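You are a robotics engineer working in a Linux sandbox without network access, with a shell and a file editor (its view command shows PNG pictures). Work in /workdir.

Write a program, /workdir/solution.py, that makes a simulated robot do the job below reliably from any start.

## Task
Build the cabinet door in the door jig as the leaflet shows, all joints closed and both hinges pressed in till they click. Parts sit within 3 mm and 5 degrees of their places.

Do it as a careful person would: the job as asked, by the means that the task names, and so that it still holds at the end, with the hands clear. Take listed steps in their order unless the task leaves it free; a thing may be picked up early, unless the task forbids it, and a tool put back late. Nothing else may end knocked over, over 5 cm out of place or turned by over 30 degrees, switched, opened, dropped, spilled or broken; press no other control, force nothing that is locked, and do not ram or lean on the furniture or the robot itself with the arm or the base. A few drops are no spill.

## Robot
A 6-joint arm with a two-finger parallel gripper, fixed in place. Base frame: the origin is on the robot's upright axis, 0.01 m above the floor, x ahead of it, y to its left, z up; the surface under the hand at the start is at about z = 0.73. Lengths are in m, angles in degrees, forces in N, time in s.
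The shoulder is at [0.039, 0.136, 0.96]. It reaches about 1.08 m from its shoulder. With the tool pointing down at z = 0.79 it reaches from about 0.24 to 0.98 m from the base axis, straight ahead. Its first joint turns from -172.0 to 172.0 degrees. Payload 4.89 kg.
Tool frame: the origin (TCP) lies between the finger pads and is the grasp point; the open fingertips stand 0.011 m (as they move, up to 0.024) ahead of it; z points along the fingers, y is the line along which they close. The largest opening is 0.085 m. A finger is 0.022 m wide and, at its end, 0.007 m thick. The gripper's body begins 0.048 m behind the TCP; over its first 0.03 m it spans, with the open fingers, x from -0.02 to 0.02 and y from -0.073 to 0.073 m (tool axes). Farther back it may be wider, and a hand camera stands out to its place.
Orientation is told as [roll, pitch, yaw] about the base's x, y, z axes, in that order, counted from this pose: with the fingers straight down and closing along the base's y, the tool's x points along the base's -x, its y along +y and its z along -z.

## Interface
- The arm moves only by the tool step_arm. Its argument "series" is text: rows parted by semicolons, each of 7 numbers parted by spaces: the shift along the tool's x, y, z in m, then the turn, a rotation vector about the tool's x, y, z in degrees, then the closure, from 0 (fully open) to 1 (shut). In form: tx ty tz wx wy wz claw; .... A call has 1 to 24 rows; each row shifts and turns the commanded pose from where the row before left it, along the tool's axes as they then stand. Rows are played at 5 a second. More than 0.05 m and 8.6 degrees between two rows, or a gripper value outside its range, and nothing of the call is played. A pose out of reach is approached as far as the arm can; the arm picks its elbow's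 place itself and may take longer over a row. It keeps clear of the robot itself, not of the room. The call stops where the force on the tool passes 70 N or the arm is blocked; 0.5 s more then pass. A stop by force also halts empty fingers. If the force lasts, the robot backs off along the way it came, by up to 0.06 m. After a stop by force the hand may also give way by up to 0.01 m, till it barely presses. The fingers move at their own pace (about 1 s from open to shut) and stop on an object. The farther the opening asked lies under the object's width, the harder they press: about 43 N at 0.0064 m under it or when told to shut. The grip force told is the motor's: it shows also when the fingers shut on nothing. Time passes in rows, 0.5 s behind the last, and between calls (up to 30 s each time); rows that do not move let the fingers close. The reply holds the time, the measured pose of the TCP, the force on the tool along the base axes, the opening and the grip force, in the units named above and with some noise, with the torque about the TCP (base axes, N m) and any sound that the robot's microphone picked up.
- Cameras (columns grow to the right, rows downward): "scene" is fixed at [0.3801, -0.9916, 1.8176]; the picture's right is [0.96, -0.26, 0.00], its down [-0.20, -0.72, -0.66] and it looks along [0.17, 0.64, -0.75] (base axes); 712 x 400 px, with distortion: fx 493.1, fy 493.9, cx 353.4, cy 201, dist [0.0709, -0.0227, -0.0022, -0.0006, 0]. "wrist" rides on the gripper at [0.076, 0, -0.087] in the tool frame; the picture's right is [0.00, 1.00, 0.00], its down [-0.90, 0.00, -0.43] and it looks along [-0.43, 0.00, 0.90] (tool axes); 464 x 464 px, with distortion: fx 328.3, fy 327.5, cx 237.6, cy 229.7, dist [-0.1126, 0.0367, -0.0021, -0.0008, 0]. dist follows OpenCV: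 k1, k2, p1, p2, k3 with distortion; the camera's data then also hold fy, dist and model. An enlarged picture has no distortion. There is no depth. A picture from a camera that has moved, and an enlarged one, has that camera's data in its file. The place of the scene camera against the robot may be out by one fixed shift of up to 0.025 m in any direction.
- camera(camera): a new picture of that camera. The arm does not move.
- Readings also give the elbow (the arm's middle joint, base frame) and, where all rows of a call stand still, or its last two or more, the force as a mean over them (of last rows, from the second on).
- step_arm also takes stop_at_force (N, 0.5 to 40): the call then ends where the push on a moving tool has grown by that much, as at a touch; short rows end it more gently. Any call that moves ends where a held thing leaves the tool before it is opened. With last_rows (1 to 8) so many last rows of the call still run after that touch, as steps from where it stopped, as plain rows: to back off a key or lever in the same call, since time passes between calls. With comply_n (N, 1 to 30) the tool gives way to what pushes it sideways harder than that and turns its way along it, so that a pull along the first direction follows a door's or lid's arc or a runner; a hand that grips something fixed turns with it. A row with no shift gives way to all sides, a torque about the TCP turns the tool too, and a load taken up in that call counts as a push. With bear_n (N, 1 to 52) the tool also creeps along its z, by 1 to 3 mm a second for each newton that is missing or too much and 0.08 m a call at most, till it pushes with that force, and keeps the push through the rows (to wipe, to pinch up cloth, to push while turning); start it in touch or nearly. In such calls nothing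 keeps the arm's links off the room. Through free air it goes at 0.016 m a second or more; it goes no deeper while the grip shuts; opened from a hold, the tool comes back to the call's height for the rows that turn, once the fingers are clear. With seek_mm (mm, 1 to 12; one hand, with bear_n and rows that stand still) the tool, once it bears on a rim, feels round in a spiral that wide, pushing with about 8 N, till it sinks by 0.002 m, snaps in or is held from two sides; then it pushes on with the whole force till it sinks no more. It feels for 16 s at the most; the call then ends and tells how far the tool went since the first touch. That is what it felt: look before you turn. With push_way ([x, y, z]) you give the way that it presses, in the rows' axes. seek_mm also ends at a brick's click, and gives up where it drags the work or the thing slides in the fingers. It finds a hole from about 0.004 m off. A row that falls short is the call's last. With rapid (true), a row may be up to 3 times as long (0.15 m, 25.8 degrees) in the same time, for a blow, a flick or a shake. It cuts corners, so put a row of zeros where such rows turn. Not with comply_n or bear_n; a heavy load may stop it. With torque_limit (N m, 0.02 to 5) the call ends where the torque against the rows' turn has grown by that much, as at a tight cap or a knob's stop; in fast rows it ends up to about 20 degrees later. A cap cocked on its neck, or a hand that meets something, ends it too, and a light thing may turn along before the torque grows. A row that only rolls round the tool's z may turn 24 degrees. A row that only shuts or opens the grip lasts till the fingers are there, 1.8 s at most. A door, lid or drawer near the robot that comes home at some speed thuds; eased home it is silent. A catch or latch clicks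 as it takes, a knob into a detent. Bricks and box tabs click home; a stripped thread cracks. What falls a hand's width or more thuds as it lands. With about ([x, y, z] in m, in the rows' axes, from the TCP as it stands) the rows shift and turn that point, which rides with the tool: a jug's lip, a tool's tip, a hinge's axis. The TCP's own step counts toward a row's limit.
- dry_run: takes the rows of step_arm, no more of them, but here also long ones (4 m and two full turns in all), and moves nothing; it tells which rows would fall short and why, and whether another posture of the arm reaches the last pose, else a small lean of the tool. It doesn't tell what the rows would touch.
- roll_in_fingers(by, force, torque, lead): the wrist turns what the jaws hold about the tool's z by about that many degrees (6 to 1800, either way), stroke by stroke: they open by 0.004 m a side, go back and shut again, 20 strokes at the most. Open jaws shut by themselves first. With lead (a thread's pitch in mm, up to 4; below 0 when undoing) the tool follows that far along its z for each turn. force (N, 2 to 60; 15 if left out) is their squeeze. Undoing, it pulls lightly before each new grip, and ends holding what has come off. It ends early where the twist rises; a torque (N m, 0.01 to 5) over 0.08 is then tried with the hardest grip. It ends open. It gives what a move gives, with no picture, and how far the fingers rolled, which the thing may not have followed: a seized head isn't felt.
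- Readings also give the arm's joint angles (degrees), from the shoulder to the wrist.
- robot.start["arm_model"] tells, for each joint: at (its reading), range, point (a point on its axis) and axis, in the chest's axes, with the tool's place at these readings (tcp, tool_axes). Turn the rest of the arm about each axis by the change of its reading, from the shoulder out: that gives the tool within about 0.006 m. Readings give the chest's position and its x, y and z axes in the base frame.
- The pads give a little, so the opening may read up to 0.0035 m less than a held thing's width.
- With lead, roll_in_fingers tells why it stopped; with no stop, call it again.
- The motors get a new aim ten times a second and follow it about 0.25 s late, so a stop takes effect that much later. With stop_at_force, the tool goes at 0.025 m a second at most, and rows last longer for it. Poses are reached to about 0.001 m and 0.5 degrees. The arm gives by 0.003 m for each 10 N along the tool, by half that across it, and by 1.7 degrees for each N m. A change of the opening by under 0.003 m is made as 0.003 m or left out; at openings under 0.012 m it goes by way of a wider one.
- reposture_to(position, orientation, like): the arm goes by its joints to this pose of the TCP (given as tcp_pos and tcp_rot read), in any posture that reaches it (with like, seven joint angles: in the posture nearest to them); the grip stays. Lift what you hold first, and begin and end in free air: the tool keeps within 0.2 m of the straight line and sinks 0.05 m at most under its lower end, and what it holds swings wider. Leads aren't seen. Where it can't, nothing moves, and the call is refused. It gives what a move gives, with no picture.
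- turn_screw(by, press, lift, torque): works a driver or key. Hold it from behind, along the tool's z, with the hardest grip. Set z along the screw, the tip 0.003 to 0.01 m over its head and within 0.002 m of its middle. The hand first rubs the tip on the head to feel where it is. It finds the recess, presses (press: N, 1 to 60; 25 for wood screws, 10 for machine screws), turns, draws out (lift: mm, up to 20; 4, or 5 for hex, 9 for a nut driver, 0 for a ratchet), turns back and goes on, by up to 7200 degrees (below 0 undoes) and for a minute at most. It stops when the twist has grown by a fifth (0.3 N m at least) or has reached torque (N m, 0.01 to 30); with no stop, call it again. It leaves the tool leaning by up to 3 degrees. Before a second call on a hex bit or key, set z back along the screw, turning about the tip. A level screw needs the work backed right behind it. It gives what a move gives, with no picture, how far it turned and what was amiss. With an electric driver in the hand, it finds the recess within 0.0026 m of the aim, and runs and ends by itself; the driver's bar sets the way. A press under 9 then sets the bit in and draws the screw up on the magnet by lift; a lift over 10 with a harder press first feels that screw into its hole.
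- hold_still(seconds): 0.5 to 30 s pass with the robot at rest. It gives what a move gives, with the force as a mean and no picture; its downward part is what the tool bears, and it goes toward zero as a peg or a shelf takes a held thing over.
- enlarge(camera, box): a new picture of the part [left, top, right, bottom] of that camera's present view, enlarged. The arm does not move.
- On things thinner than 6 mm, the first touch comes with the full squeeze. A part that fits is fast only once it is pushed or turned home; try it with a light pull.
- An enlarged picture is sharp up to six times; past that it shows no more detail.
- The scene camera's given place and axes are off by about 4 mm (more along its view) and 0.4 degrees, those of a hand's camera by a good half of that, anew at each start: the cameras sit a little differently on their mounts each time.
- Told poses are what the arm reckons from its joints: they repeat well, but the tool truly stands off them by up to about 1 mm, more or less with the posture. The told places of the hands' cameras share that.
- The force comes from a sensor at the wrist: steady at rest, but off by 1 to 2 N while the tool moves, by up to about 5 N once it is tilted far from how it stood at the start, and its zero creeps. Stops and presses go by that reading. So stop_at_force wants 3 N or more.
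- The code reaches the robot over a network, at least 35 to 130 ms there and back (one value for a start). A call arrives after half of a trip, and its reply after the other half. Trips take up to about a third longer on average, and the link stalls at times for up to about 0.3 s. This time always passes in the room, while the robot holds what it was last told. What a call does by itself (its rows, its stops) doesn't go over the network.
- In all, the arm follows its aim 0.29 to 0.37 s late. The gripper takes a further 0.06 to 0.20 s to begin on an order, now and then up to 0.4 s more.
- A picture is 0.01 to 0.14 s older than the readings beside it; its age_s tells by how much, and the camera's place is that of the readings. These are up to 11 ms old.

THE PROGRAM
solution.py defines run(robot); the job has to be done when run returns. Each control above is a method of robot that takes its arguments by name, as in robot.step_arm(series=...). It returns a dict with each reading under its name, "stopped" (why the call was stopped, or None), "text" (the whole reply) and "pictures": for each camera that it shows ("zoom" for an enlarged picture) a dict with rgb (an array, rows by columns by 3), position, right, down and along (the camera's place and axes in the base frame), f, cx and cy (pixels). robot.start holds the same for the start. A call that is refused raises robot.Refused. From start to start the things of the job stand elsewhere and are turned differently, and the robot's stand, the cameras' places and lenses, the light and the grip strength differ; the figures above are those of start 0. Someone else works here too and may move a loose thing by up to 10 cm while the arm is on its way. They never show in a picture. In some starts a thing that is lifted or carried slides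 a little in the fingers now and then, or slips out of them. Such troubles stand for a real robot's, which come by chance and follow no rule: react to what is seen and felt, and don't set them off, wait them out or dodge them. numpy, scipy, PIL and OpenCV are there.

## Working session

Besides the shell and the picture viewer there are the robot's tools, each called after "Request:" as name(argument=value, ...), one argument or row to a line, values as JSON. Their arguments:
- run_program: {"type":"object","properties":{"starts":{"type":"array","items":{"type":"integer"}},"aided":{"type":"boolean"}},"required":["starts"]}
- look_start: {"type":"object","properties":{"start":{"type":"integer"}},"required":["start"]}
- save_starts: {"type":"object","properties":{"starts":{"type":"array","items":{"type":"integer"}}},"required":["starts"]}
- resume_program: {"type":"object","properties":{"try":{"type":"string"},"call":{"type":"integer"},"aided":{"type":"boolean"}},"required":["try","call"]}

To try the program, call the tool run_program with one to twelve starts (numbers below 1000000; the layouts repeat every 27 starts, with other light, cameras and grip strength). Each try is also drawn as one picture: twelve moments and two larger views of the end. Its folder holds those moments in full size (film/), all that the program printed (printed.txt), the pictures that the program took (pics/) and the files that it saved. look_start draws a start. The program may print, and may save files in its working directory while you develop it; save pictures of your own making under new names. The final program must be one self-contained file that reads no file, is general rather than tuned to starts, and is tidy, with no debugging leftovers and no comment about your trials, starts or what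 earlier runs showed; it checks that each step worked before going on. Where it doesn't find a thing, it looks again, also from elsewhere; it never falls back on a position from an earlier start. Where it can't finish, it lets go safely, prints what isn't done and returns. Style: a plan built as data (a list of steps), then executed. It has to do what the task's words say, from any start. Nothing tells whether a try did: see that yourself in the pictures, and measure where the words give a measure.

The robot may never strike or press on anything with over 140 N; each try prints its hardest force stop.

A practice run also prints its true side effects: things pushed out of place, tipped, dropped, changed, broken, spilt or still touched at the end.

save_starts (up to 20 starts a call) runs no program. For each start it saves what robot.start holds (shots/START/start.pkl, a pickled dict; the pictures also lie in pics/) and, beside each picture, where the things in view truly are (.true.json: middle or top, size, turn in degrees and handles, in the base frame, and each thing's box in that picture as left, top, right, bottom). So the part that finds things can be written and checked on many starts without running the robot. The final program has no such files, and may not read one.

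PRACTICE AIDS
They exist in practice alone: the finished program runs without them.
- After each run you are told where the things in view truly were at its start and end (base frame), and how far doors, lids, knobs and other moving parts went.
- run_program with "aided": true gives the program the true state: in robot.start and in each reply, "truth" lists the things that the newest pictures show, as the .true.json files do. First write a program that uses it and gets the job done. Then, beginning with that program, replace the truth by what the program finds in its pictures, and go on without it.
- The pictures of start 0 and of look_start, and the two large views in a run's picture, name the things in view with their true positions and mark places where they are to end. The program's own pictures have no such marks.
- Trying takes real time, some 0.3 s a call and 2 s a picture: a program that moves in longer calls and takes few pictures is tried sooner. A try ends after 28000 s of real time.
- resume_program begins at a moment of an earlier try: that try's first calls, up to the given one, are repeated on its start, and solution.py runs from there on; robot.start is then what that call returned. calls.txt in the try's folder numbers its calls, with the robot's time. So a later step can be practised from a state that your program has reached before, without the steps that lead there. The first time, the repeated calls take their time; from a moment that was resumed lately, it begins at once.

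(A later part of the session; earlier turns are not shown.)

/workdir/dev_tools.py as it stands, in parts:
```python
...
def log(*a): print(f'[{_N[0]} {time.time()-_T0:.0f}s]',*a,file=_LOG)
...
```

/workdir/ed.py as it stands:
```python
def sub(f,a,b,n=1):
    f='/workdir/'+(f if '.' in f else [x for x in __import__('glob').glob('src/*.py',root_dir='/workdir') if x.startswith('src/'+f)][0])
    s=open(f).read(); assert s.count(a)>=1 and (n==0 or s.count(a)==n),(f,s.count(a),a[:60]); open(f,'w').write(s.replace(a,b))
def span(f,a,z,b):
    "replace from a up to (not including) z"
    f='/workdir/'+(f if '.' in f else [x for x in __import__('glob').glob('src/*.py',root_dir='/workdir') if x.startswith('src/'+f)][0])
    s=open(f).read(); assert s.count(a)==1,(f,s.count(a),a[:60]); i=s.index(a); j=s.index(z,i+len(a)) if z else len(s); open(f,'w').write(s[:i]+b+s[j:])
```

Request:
run_program(
  starts=[0,9,4,11],
  aided=true,
)

```text
start 0: the program ran to its end; ended at 978 s after 654 calls; force stops 0; side effects: none; picture: runs/024_start0/film.png
truly, at the start (base frame, m): plain stile middle [0.677, -0.087, 0.755], turned -90.0 degrees; end rail middle [0.8, 0.35, 0.74], turned 81.0 degrees; end rail middle [0.872, 0.219, 0.74], turned 16.0 degrees; center rail middle [0.581, 0.094, 0.75], turned -166.0 degrees; door slat middle [0.554, -0.495, 0.76], turned -84.0 degrees; door slat middle [0.59, -0.492, 0.76], turned -84.0 degrees; door slat middle [0.626, -0.489, 0.76], turned -84.0 degrees; door slat middle [0.662, -0.483, 0.76], turned -84.0 degrees; door slat middle [0.698, -0.482, 0.76], turned -84.0 degrees; door slat middle [0.733, -0.474, 0.76], turned -84.0 degrees; door slat middle [0.769, -0.473, 0.76], turned -84.0 degrees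; door slat middle [0.805, -0.471, 0.76], turned -84.0 degrees; hinge stile middle [0.582, -0.076, 0.74], turned -76.0 degrees; cup hinge middle [0.544, 0.377, 0.74], turned 21.0 degrees; cup hinge middle [0.65, 0.367, 0.74], turned 50.0 degrees; rail block middle [0.731, 0.209, 0.746], turned -78.0 degrees
truly, at the end (base frame, m): plain stile middle [0.757, -0.106, 0.767], turned -87.0 degrees; end rail middle [0.749, 0.065, 0.864], turned -87.0 degrees; end rail middle [0.766, -0.275, 0.864], turned 93.0 degrees; center rail middle [0.757, -0.105, 0.864], turned -87.0 degrees; door slat middle [0.762, -0.187, 0.923], turned -87.0 degrees; door slat middle [0.762, -0.187, 0.883], turned -87.0 degrees; door slat middle [0.762, -0.187, 0.844], turned -87.0 degrees; door slat middle [0.761, -0.188, 0.804], turned -87.0 degrees; door slat middle [0.754, -0.023, 0.923], turned -87.0 degrees; door slat middle [0.754, -0.023, 0.883], turned -87.0 degrees; door slat middle [0.754, -0.023, 0.844], turned -87.0 degrees; door slat middle [0.753, -0.023, 0.804], turned -87.0 degrees; hinge stile middle [0.757, -0.105, 0.962], turned -87.0 degrees; cup hinge middle [0.716, -0.002, 0.964], turned -87.0 degrees; cup hinge middle [0.726, -0.212, 0.964], turned -87.0 degrees
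[654] The door is built.

start 9: the program ran to its end; ended at 1064 s after 734 calls; force stops 0; side effects: none; picture: runs/024_start9/film.png
truly, at the start (base frame, m): plain stile middle [0.601, -0.089, 0.756], turned -90.0 degrees; end rail middle [0.511, 0.282, 0.756], turned 18.0 degrees; end rail middle [0.865, 0.132, 0.74], turned 21.0 degrees; center rail middle [0.575, 0.437, 0.74], turned -67.0 degrees; door slat middle [0.503, -0.507, 0.76], turned -90.0 degrees; door slat middle [0.539, -0.508, 0.76], turned -90.0 degrees; door slat middle [0.575, -0.51, 0.76], turned -90.0 degrees; door slat middle [0.611, -0.508, 0.76], turned -90.0 degrees; door slat middle [0.647, -0.511, 0.76], turned -90.0 degrees; door slat middle [0.683, -0.507, 0.76], turned -90.0 degrees; door slat middle [0.719, -0.511, 0.76], turned -90.0 degrees; door slat middle [0.755, -0.513, 0.76], turned -90.0 degrees; hinge stile middle [0.5, -0.078, 0.74], turned -91.0 degrees; cup hinge middle [0.809, 0.049, 0.741], turned 55.0 degrees; cup hinge middle [0.654, 0.373, 0.741], turned -81.0 degrees; slat block middle [0.629, -0.509, 0.742], turned -90.0 degrees
truly, at the end (base frame, m): plain stile middle [0.709, -0.131, 0.768], turned -91.0 degrees; end rail middle [0.705, -0.301, 0.865], turned 89.0 degrees; end rail middle [0.709, 0.039, 0.865], turned -91.0 degrees; center rail middle [0.707, -0.132, 0.865], turned 89.0 degrees; door slat middle [0.705, -0.214, 0.923], turned 90.0 degrees; door slat middle [0.706, -0.214, 0.883], turned 90.0 degrees; door slat middle [0.707, -0.214, 0.844], turned 89.0 degrees; door slat middle [0.708, -0.214, 0.804], turned 89.0 degrees; door slat middle [0.707, -0.049, 0.923], turned 90.0 degrees; door slat middle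 [0.708, -0.049, 0.883], turned 89.0 degrees; door slat middle [0.709, -0.049, 0.844], turned 89.0 degrees; door slat middle [0.71, -0.05, 0.804], turned 89.0 degrees; hinge stile middle [0.704, -0.132, 0.962], turned -91.0 degrees; cup hinge middle [0.667, -0.236, 0.964], turned -91.0 degrees; cup hinge middle [0.669, -0.026, 0.964], turned -91.0 degrees
[662] fit the right hinge: the cup hinge does not lie under the fingers
[670] fit the right hinge: the cup hinge is not where it was
[734] The door is built.

start 4: the program ran to its end; ended at 351 s after 175 calls; force stops 0; side effects: none; picture: runs/024_start4/film.png
truly, at the start (base frame, m): plain stile middle [0.705, -0.205, 0.76], turned -84.0 degrees; end rail middle [0.927, -0.008, 0.745], turned 152.0 degrees; end rail middle [0.9, -0.173, 0.752], turned 83.0 degrees; center rail middle [0.741, -0.169, 0.752], turned 9.0 degrees; door slat middle [0.682, -0.513, 0.765], turned -88.0 degrees; door slat middle [0.718, -0.513, 0.765], turned -88.0 degrees; door slat middle [0.754, -0.512, 0.765], turned -88.0 degrees; door slat middle [0.79, -0.509, 0.765], turned -88.0 degrees; door slat middle [0.826, -0.511, 0.765], turned -88.0 degrees; door slat middle [0.862, -0.505, 0.765], turned -88.0 degrees; door slat middle [0.898, -0.507, 0.765], turned -88.0 degrees; door slat middle [0.934, -0.508, 0.765], turned -88.0 degrees; hinge stile middle [0.598, -0.22, 0.745], turned 90.0 degrees; cup hinge middle [0.747, 0.24, 0.745], turned -159.0 degrees; cup hinge middle [0.599, 0.056, 0.745], turned 20.0 degrees
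truly, at the end (base frame, m): plain stile middle [0.685, -0.213, 0.745], turned -90.0 degrees; end rail middle [0.66, 0.239, 0.745], turned 0.0 degrees; center rail middle [0.737, -0.17, 0.745], turned -3.0 degrees; door slat middle [0.682, -0.513, 0.765], turned -88.0 degrees; door slat middle [0.718, -0.513, 0.765], turned -88.0 degrees; door slat middle [0.754, -0.512, 0.765], turned -88.0 degrees; door slat middle [0.79, -0.509, 0.765], turned -88.0 degrees; door slat middle [0.826, -0.511, 0.765], turned -88.0 degrees; door slat middle [0.862, -0.505, 0.765], turned -88.0 degrees; door slat middle [0.898, -0.507, 0.765], turned -88.0 degrees; door slat middle [0.934, -0.508, 0.765], turned -88.0 degrees; hinge stile middle [0.598, -0.22, 0.745], turned 90.0 degrees; cup hinge middle [0.747, 0.24, 0.745], turned -159.0 degrees; cup hinge middle [0.599, 0.056, 0.745], turned 20.0 degrees; rail block middle [0.797, 0.088, 0.751], turned -100.0 degrees
[108] fit the plain stile: the plain stile slipped out of the fingers
[120] fit the plain stile: the plain stile cannot be gripped as it lies
[131] fit the plain stile: the plain stile cannot be gripped as it lies
[142] fit the plain stile: the plain stile cannot be gripped as it lies
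[153] fit the plain stile: the plain stile cannot be gripped as it lies
[164] fit the plain stile: the plain stile cannot be gripped as it lies
[175] fit the plain stile: the plain stile cannot be gripped as it lies
[175] Stopped: too many setbacks. Not done: fit the plain stile; fit the center rail; fit the left rail; fit the right rail; fit the left slat 1; fit the left slat 2; fit the left slat 3; fit the left slat 4; fit the right slat 1; fit the right slat 2; fit the right slat 3; fit the right slat 4; fit the hinge stile; fit the left hinge; fit the right hinge; take the hand away

start 11: the program ran to its end; ended at 1005 s after 708 calls; force stops 0; side effects: none; picture: runs/024_start11/film.png
truly, at the start (base frame, m): plain stile middle [0.609, 0.025, 0.767], turned -97.0 degrees; end rail middle [0.871, 0.057, 0.752], turned 155.0 degrees; end rail middle [0.83, 0.026, 0.771], turned -147.0 degrees; center rail middle [0.702, -0.015, 0.764], turned -162.0 degrees; door slat middle [0.526, -0.328, 0.772], turned -118.0 degrees; door slat middle [0.557, -0.346, 0.772], turned -118.0 degrees; door slat middle [0.589, -0.364, 0.772], turned -118.0 degrees; door slat middle [0.621, -0.379, 0.772], turned -118.0 degrees; door slat middle [0.651, -0.399, 0.772], turned -118.0 degrees; door slat middle [0.685, -0.412, 0.772], turned -118.0 degrees; door slat middle [0.715, -0.432, 0.772], turned -118.0 degrees; door slat middle [0.746, -0.451, 0.772], turned -118.0 degrees; hinge stile middle [0.535, -0.035, 0.752], turned -94.0 degrees; cup hinge middle [0.549, 0.305, 0.752], turned 155.0 degrees; cup hinge middle [0.629, 0.462, 0.752], turned 41.0 degrees
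truly, at the end (base frame, m): plain stile middle [0.73, -0.039, 0.779], turned -93.0 degrees; end rail middle [0.736, 0.131, 0.877], turned -92.0 degrees; end rail middle [0.722, -0.208, 0.876], turned 88.0 degrees; center rail middle [0.729, -0.039, 0.877], turned 88.0 degrees; door slat middle [0.725, -0.121, 0.935], turned -92.0 degrees; door slat middle [0.726, -0.121, 0.895], turned -92.0 degrees; door slat middle [0.726, -0.121, 0.856], turned -92.0 degrees; door slat middle [0.726, -0.122, 0.816], turned -93.0 degrees; door slat middle [0.731, 0.044, 0.935], turned -92.0 degrees; door slat middle [0.732, 0.043, 0.895], turned -92.0 degrees; door slat middle [0.733, 0.043, 0.856], turned -93.0 degrees; door slat middle [0.733, 0.043, 0.816], turned -92.0 degrees; hinge stile middle [0.728, -0.039, 0.974], turned -92.0 degrees; cup hinge middle [0.696, 0.067, 0.976], turned -92.0 degrees; cup hinge middle [0.688, -0.143, 0.976], turned -92.0 degrees
[708] The door is built.
```

```bash
cd /workdir
cat > lg.sh <<'E'
#!/bin/bash
# lg.sh RUN from to [width]
grep -v "  vs \|changed by as much\|checkpoint" /workdir/runs/$1/log.txt | awk -F'[][ ]' -v a=$2 -v b=$3 '$2>=a && $2<=b' | sed 's/, /,/g; s/ cpu [01]$//; s/ [0-9]*s\]/]/; s/  */ /g' | cut -c1-${4:-170}
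E
chmod +x lg.sh; grep -h "survey\|SLID" runs/024_start*/log.txt | sed 's/, /,/g' | cut -c1-220; tail -qn1 runs/024_start*/log.txt; ./lg.sh 024_start9 540 740 | grep -v "true \|next_move"
```

```text
[56 163s]   survey None [-1.5,-0.3,-2.5] [0.04,0.06,-0.01] 0.7306 [758.2,-105.7,742.5] [-0.0,0.0,-87.29] side [-9.8,-10.9,1.7] [0.07,0.41,0.48] cpu 42
[57 165s]   survey None [-0.2,-0.3,-7.2] [-0.19,-0.29,0.08] 0.7423 [730.2,-38.3,754.2] [0.01,0.01,-92.5] side [5.3,5.8,-13.8] [0.3,0.27,0.34] cpu 47
[55 166s]   survey None [0.6,0.2,3.2] [-0.1,-0.04,-0.06] 0.7354 [806.8,-189.5,747.4] [0.0,0.0,-93.33] side [-9.7,-2.6,-2.3] [0.02,-0.15,0.09] cpu 46
[57 172s]   survey None [2.5,-0.5,-1.8] [-0.09,0.33,-0.54] 0.7299 [709.2,-130.2,741.9] [0.01,0.01,-90.63] side [7.0,-5.0,8.1] [-0.23,-0.05,-0.11] cpu 48
[268 458s]    held slat [-0.2,-0.0,-3.9] [-0.05,-0.28,0.0] 0.74/0.75 err [-0.8,1.0,-0.4] SLID [-0.0,-0.0,5.0] [0.0,0.0,0.0] cpu 2
[515 839s]    held slat [0.1,-0.1,-4.4] [-0.41,0.02,0.01] 0.84/0.78 err [-0.2,1.0,-0.6] SLID [0.0,-0.0,5.0] [0.0,0.0,0.0] cpu 1
[654 1080s] checkpoint 654 end
[708 1103s] checkpoint 708 end
[175 367s] checkpoint 175 end
[734 1173s] checkpoint 734 end
[544] take gap 6.1/6.0
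[553] door [-0.3,-0.0,-0.2] [-0.0,0.04,-0.0] side [-0.1 0.1 0. ] [[-0.2,0.1,0.1],[0.4,0.2,0.1],[0.0,0.0,0.0],[0.1,0.5,-0.1]]
[553] held slat [-0.4,0.1,-0.8] [0.36,-0.01,0.16] 0.83/0.63 err [-0.2,0.5,-0.4] 
[561] door [-0.3,-0.1,-0.2] [0.06,0.03,0.0] side [ 0. 0.2 -0. ] [[0.1,0.3,0.0],[0.4,0.3,0.1],[-0.0,0.0,0.0],[-0.2,0.3,0.1]]
[561] held slat [0.0,-0.1,-0.1] [-0.45,-0.03,-0.01] 0.87/0.65 err [-0.5,0.9,-1.0] 
[561] line_up goal [-0.0,0.1,-0.2] [0.06,0.03,-0.11] at [0.3,0.2,60.8] [-0.14,0.03,0.22] cpu 2
[562] feed False [708.9,-213.1,950.5] [-127.63,-126.52,-0.0] F [0.3 0.4 0.3] T [-0.09 0.02 -0.01]
[563] lower True [83.0,0.5,180.2] [-0.14,-0.07,0.22] [-0.3,0.6,0.7] cpu 2
[570] door [0.1,0.3,-0.1] [0.02,0.04,-0.06] side [-0.2 -0.1 0.2] [[-0.0,0.1,-0.0],[0.4,0.2,0.1],[0.1,0.4,0.1],[0.2,0.6,-0.0]]
[570] inspect right slat 4 [('0.83 0.74','[0.2,-0.8,1.6] [-1.22,-0.32,-0.36]'),('0.18 0.15','[0.2,-0.3,7.7] [-0.4,-0.21,-0.23]')] None
[570] STEP fit the hinge stile t=824
[575] refresh hinge stile [499.6,-76.7,739.5] [-68.07,68.78,-70.11] [-0.4,1.3,-0.5]
[581] take gap 50.0/50.0
[588] door [-0.4,0.1,0.2] [-0.0,0.13,-0.0] side [-0.2 0.1 0.3] [[-0.0,-0.1,-0.0],[0.6,0.1,0.1],[0.6,0.4,0.1],[-0.1,0.6,0.1]]
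[588] held hinge stile [0.4,0.4,-0.1] [-0.38,-0.02,-0.0] 0.95/0.95 err [0.4,0.3,-0.4] 
[597] door [-0.3,0.6,0.2] [0.02,0.13,-0.02] side [-0.3 0.1 0.6] [[-0.0,-0.0,-0.0],[0.7,0.1,0.0],[0.8,0.6,0.1],[-0.8,0.3,-0.0]]
[597] held hinge stile [0.1,0.1,-0.0] [-0.17,-0.01,-0.0] 0.96/0.94 err [-0.1,0.6,-1.0] 
[597] line_up goal [0.1,1.0,0.2] [0.02,0.13,-0.09] at [0.1,0.7,27.1] [-0.21,0.05,-0.1]
[598] feed True [690.6,-160.3,978.1] [69.15,68.55,69.15] F [ 3.8 -0.9 -0.6] T [-0.11 0.17 0.08]
[599] lower True [0.2,1.2,236.3] [-0.21,0.05,-0.1] [0.8,3.7,-1.0]
[605] door [0.1,0.2,-0.1] [0.07,0.02,0.0] side [-0.3 -0.1 0.4] [[0.2,0.3,-0.0],[0.4,0.6,0.0],[0.5,0.5,0.3],[-0.1,0.9,0.0]]
[605] inspect hinge stile [('0.96 0.96','[0.1,0.2,-0.1] [-0.04,0.02,0.06]'),('0.25 0.24','[0.3,0.7,14.2] [-2.62,-0.02,-0.0]')] None
[605] STEP fit the left hinge t=868
[611] refresh cup hinge [678.2,377.0,745.6] [14.28,-10.93,-80.33] [-0.2,0.1,-2.1]
[617] take gap 18.1/17.5
[625] door [0.0,0.1,0.0] [-0.01,-0.03,-0.07] side [-0.2 -0.3 0.7] [[-0.5,0.3,-0.1],[-0.2,0.3,-0.1],[0.2,0.7,0.3],[-0.3,0.7,0.1],[0.2,0.7,0.1]]
[625] held cup hinge [-0.1,-0.2,0.4] [-0.46,-0.14,0.14] 0.90/0.79 err [0.4,0.3,-0.7] 
[632] door [0.1,0.4,-0.1] [-0.08,-0.03,0.02] side [-0.3 -0.2 0.2] [[-0.0,0.3,-0.2],[0.4,0.5,0.2],[0.7,-0.1,-0.1],[0.0,1.1,0.2],[0.3,0.5,0.1]]
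[632] held cup hinge [0.1,0.1,-0.2] [-0.15,0.33,-0.1] 0.89/0.80 err [0.5,0.2,-0.4] 
[632] line_up goal [0.2,1.2,1.0] [-3.62,-0.04,-0.02] at [0.1,-15.9,0.8] [-3.77,0.28,-0.21] cpu 2
[633] feed False [676.8,-25.3,992.8] [174.93,-1.37,41.51] F [-1.9 0.3 0. ] T [-0.04 0.26 -0.03]
[640] ! heard: snap [-23.9,0.7,4.9] 0.0181
[645] press True [-104.8,4.9,222.9] [-3.87,0.55,-0.26] [0.9,0.8,1.4] cpu 2
[653] door [0.1,0.1,-0.2] [0.06,-0.03,-0.07] side [-0. -0.3 0.8] [[-0.0,-0.4,-0.1],[0.8,0.1,0.1],[0.3,-0.2,0.2],[-0.3,-0.4,-0.1],[0.1,-0.3,0.0]]
[653] inspect left hinge [('0.76 0.74','[0.0,0.4,-0.4] [0.07,0.13,0.09]'),('0.47 0.46','[1.1,-9.4,-1.7] [-2.72,-1.06,-1.26]')] None
[653] STEP fit the right hinge t=941
[659] refresh cup hinge [799.8,334.8,746.2] [16.02,-0.19,-0.27] [-0.3,1.0,-1.2]
[662] PRINT fit the right hinge: the cup hinge does not lie under the fingers
[670] PRINT fit the right hinge: the cup hinge is not where it was
[687] refresh cup hinge [808.0,248.7,746.3] [16.41,-0.92,-4.86] [-0.1,0.9,-1.3]
[694] take gap 18.1/17.5
[700] door [0.5,-0.4,0.1] [-0.02,-0.02,-0.05] side [0.1 0.1 0. ] [[-0.0,-0.0,-0.0],[0.3,-0.1,0.0],[-0.0,0.0,0.0],[0.0,-0.1,0.1],[0.3,-0.0,-0.1]]
[700] held cup hinge [-0.1,-0.4,0.2] [-0.35,-0.12,0.18] 0.89/0.85 err [0.1,0.2,-0.8] 
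[707] door [0.1,-0.3,-0.0] [-0.07,0.05,-0.17] side [0.1 0.2 0.1] [[0.1,-0.0,0.0],[0.1,-0.1,-0.0],[-0.0,0.0,0.0],[0.1,-0.1,-0.1],[0.4,-0.0,0.0]]
[707] held cup hinge [-0.0,0.0,-0.1] [-0.13,-0.18,-0.55] 0.41/0.82 err [-0.1,0.5,-0.2] 
[715] door [0.0,-0.2,0.2] [-0.05,0.05,-0.18] side [0.1 0.2 0.1] [[0.1,-0.0,-0.0],[0.1,-0.2,-0.0],[-0.0,0.0,0.0],[0.2,-0.0,-0.0],[0.3,0.0,0.1]]
[715] held cup hinge [0.1,-0.1,0.0] [0.05,0.03,0.02] 0.51/0.82 err [0.0,0.8,0.0] 
[715] line_up goal [0.4,-0.4,1.1] [-3.54,0.14,-0.21] at [0.6,-17.0,1.3] [-3.65,0.08,-0.12] cpu 2
[716] feed False [698.8,-236.4,990.7] [-171.32,0.86,52.05] F [-3.5 1.5 -0.6] T [-0.17 0.11 0.14]
[721] ! heard: snap [-17.3,1.3,3.6] 0.0181
[725] press True [106.0,4.0,222.9] [-3.65,0.08,-0.22] [-2.4,-1.1,3.1] cpu 2
[733] door [-0.1,0.1,-0.0] [0.24,-0.16,0.06] side [-0.7 -0.3 -0.5] [[-0.1,0.0,0.0],[-0.7,0.5,0.0],[0.1,-0.3,-0.0],[1.1,-0.9,0.2],[0.1,-1.1,-0.3]]
[733] inspect right hinge [('0.58 0.56','[0.6,1.8,-2.1] [1.34,1.24,0.13]'),('0.82 0.81','[1.1,-4.5,-1.1] [2.45,0.75,-0.12]')] None
[733] STEP take the hand away t=1060
[734] PRINT The door is built.
```

```bash
cd /workdir && grep -h "inspect" runs/024_start{0,11}/log.txt | sed 's/, /,/g; s/None cpu.*//; s/^[^i]*inspect//' | tr -d "'()" | cut -c1-150; grep -c "lower False\|press False" runs/024_start*/log.txt; ./lg.sh 024_start4 95 110
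```

```text
 plain stile [0.66 0.92,[-0.5,0.3,0.3] [0.26,-0.02,-0.03],0.25 0.49,[1.4,-0.9,7.7] [2.5,0.49,0.34]] 
 center rail [0.47 0.77,[-0.6,0.8,-0.5] [0.18,0.03,0.01],0.23 0.40,[-0.6,0.7,6.7] [0.02,0.02,-0.17]] 
 left rail [0.16 0.78,[-0.2,0.8,-0.7] [0.09,-0.01,0.16],0.10 0.40,[-0.2,0.6,22.3] [0.12,0.14,-0.14]] 
 right rail [0.90 0.89,[0.6,-0.2,-0.1] [-0.14,0.03,-0.27],0.35 0.33,[0.6,-0.0,6.4] [0.58,0.06,1.34]] 
 left slat 1 [0.43 0.36,[0.0,2.2,-1.6] [-2.79,0.11,0.08],0.43 0.43,[0.0,0.9,5.4] [-2.47,0.08,0.1]] 
 left slat 2 [0.49 0.49,[-0.0,0.6,-0.2] [-1.42,-2.03,-0.78],0.26 0.23,[0.0,-0.4,8.7] [0.88,0.33,0.36]] 
 left slat 3 [0.55 0.55,[-0.0,1.1,0.3] [-1.04,-0.06,0.03],0.31 0.33,[-0.0,-0.9,7.3] [-4.36,-0.14,-0.07]] 
 left slat 4 [0.70 0.57,[0.2,-0.6,1.8] [-1.15,0.11,0.04],0.24 0.27,[0.2,0.1,7.1] [-1.04,0.06,-0.05]] 
 right slat 1 [0.47 0.41,[0.0,2.1,-1.3] [-2.68,-0.32,-0.46],0.43 0.43,[0.0,-3.4,10.2] [0.95,-0.26,-0.27]] 
 right slat 2 [0.54 0.54,[-0.0,0.7,0.8] [-1.3,-0.07,-0.03],0.27 0.26,[0.1,-1.2,8.5] [-0.94,-0.1,-0.03]] 
 right slat 3 [0.55 0.55,[-0.0,0.9,0.5] [-1.17,0.04,0.27],0.26 0.23,[0.0,-1.5,8.5] [-0.87,0.04,0.2]] 
 right slat 4 [0.67 0.51,[-0.3,-1.1,1.5] [-4.43,-0.05,-0.08],0.22 0.21,[0.0,0.2,6.8] [-1.36,0.09,-0.01]] 
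 hinge stile [0.91 0.90,[-0.4,0.4,0.0] [0.25,0.0,-0.17],0.26 0.26,[-0.4,0.2,8.1] [2.32,0.02,-0.16]] 
 left hinge [0.62 0.55,[-0.1,0.9,-0.9] [0.04,0.02,0.04],0.39 0.43,[0.4,-12.1,0.3] [-1.06,-0.59,-0.64]] 
 right hinge [0.67 0.61,[-0.3,0.7,-0.7] [0.06,0.33,0.14],0.37 0.39,[0.0,-12.5,1.1] [-0.55,-0.4,-0.32]] 
 plain stile [0.90 0.92,[0.0,0.3,0.1] [0.06,0.02,0.02],0.35 0.40,[-0.2,0.3,5.8] [-1.34,0.0,-0.01]] 
 center rail [0.75 0.64,[0.3,0.1,-0.2] [-0.01,0.02,0.03],0.40 0.41,[0.4,-0.2,6.6] [0.09,0.07,-0.23]] 
 left rail [0.79 0.72,[0.3,0.1,0.1] [-0.07,0.07,-0.53],0.47 0.39,[0.3,0.0,7.3] [-0.06,0.06,-0.58]] 
 right rail [0.90 0.87,[0.4,-0.3,-0.1] [-0.01,-0.02,-0.02],0.36 0.32,[0.2,0.6,7.3] [0.34,0.01,-0.12]] 
 left slat 1 [0.47 0.48,[-0.0,2.6,-1.5] [-1.88,-0.34,-0.4],0.43 0.41,[0.0,0.9,6.2] [-1.69,-0.05,0.01]] 
 left slat 2 [0.46 0.50,[-0.0,0.9,-0.5] [-2.32,0.04,0.1],0.26 0.21,[0.0,1.0,8.1] [5.43,0.62,0.71]] 
 left slat 3 [0.55 0.55,[0.0,-1.0,1.3] [-0.96,0.04,0.12],0.27 0.24,[0.0,0.1,7.2] [0.11,0.64,0.81]] 
 left slat 4 [0.77 0.69,[-0.1,-1.2,1.9] [-1.44,0.16,0.24],0.17 0.14,[-0.1,0.1,7.5] [0.14,0.25,0.34]] 
 right slat 1 [0.54 0.54,[-0.0,1.0,-0.0] [0.73,-0.36,-0.07],0.44 0.42,[-0.0,0.4,6.2] [-1.42,0.02,0.21]] 
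 right slat 2 [0.53 0.53,[-0.0,0.5,0.1] [-1.72,-0.05,0.0],0.27 0.23,[-0.0,0.4,6.7] [-0.96,0.41,0.53]] 
 right slat 3 [0.58 0.58,[0.0,-0.4,0.7] [-0.46,0.08,0.01],0.26 0.22,[0.0,0.3,7.2] [1.89,0.34,0.17]] 
 right slat 4 [0.82 0.79,[0.2,-1.3,2.0] [-1.36,0.41,0.4],0.19 0.15,[0.1,-0.0,7.6] [0.07,0.06,0.23]] 
 hinge stile [0.92 0.91,[-0.2,0.1,0.3] [0.08,-0.01,-0.18],0.24 0.24,[-0.3,0.1,19.9] [-0.24,0.03,-0.21]] 
 left hinge [0.66 0.58,[-0.4,1.3,-1.2] [0.1,0.27,-0.03],0.41 0.41,[-0.5,-11.4,0.9] [-1.68,2.6,0.51]] 
 right hinge [0.76 0.74,[-0.2,0.6,-0.7] [0.67,0.53,0.32],0.44 0.43,[-0.1,-11.5,0.0] [-0.25,0.49,0.51]] 
runs/024_start0/log.txt:0
runs/024_start11/log.txt:0
runs/024_start4/log.txt:0
runs/024_start9/log.txt:0
[96] put_down [870.0,275.0,744.9] [-90.0,0.0,0.0]
[96] next_move plain stile seat=True cost 0.0 grip [30.0,0.0,27.3] [0.0,180.0,0.0] open 37 cpu 2
[101] refresh plain stile [704.9,-205.2,760.9] [0.35,-0.31,-83.52] [-0.1,-0.2,0.9]
[101] next_move plain stile seat=True cost 0.0 grip [30.0,0.0,27.3] [0.0,180.0,0.0] open 37 cpu 2
[107] take gap 18.9/19.0
[108] ! stopped in row 6: the held thing left the tool; the commanded pose is now the measured one [0.2,-0.7,0.1] 0.0
[108] PRINT fit the plain stile: the plain stile slipped out of the fingers
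```

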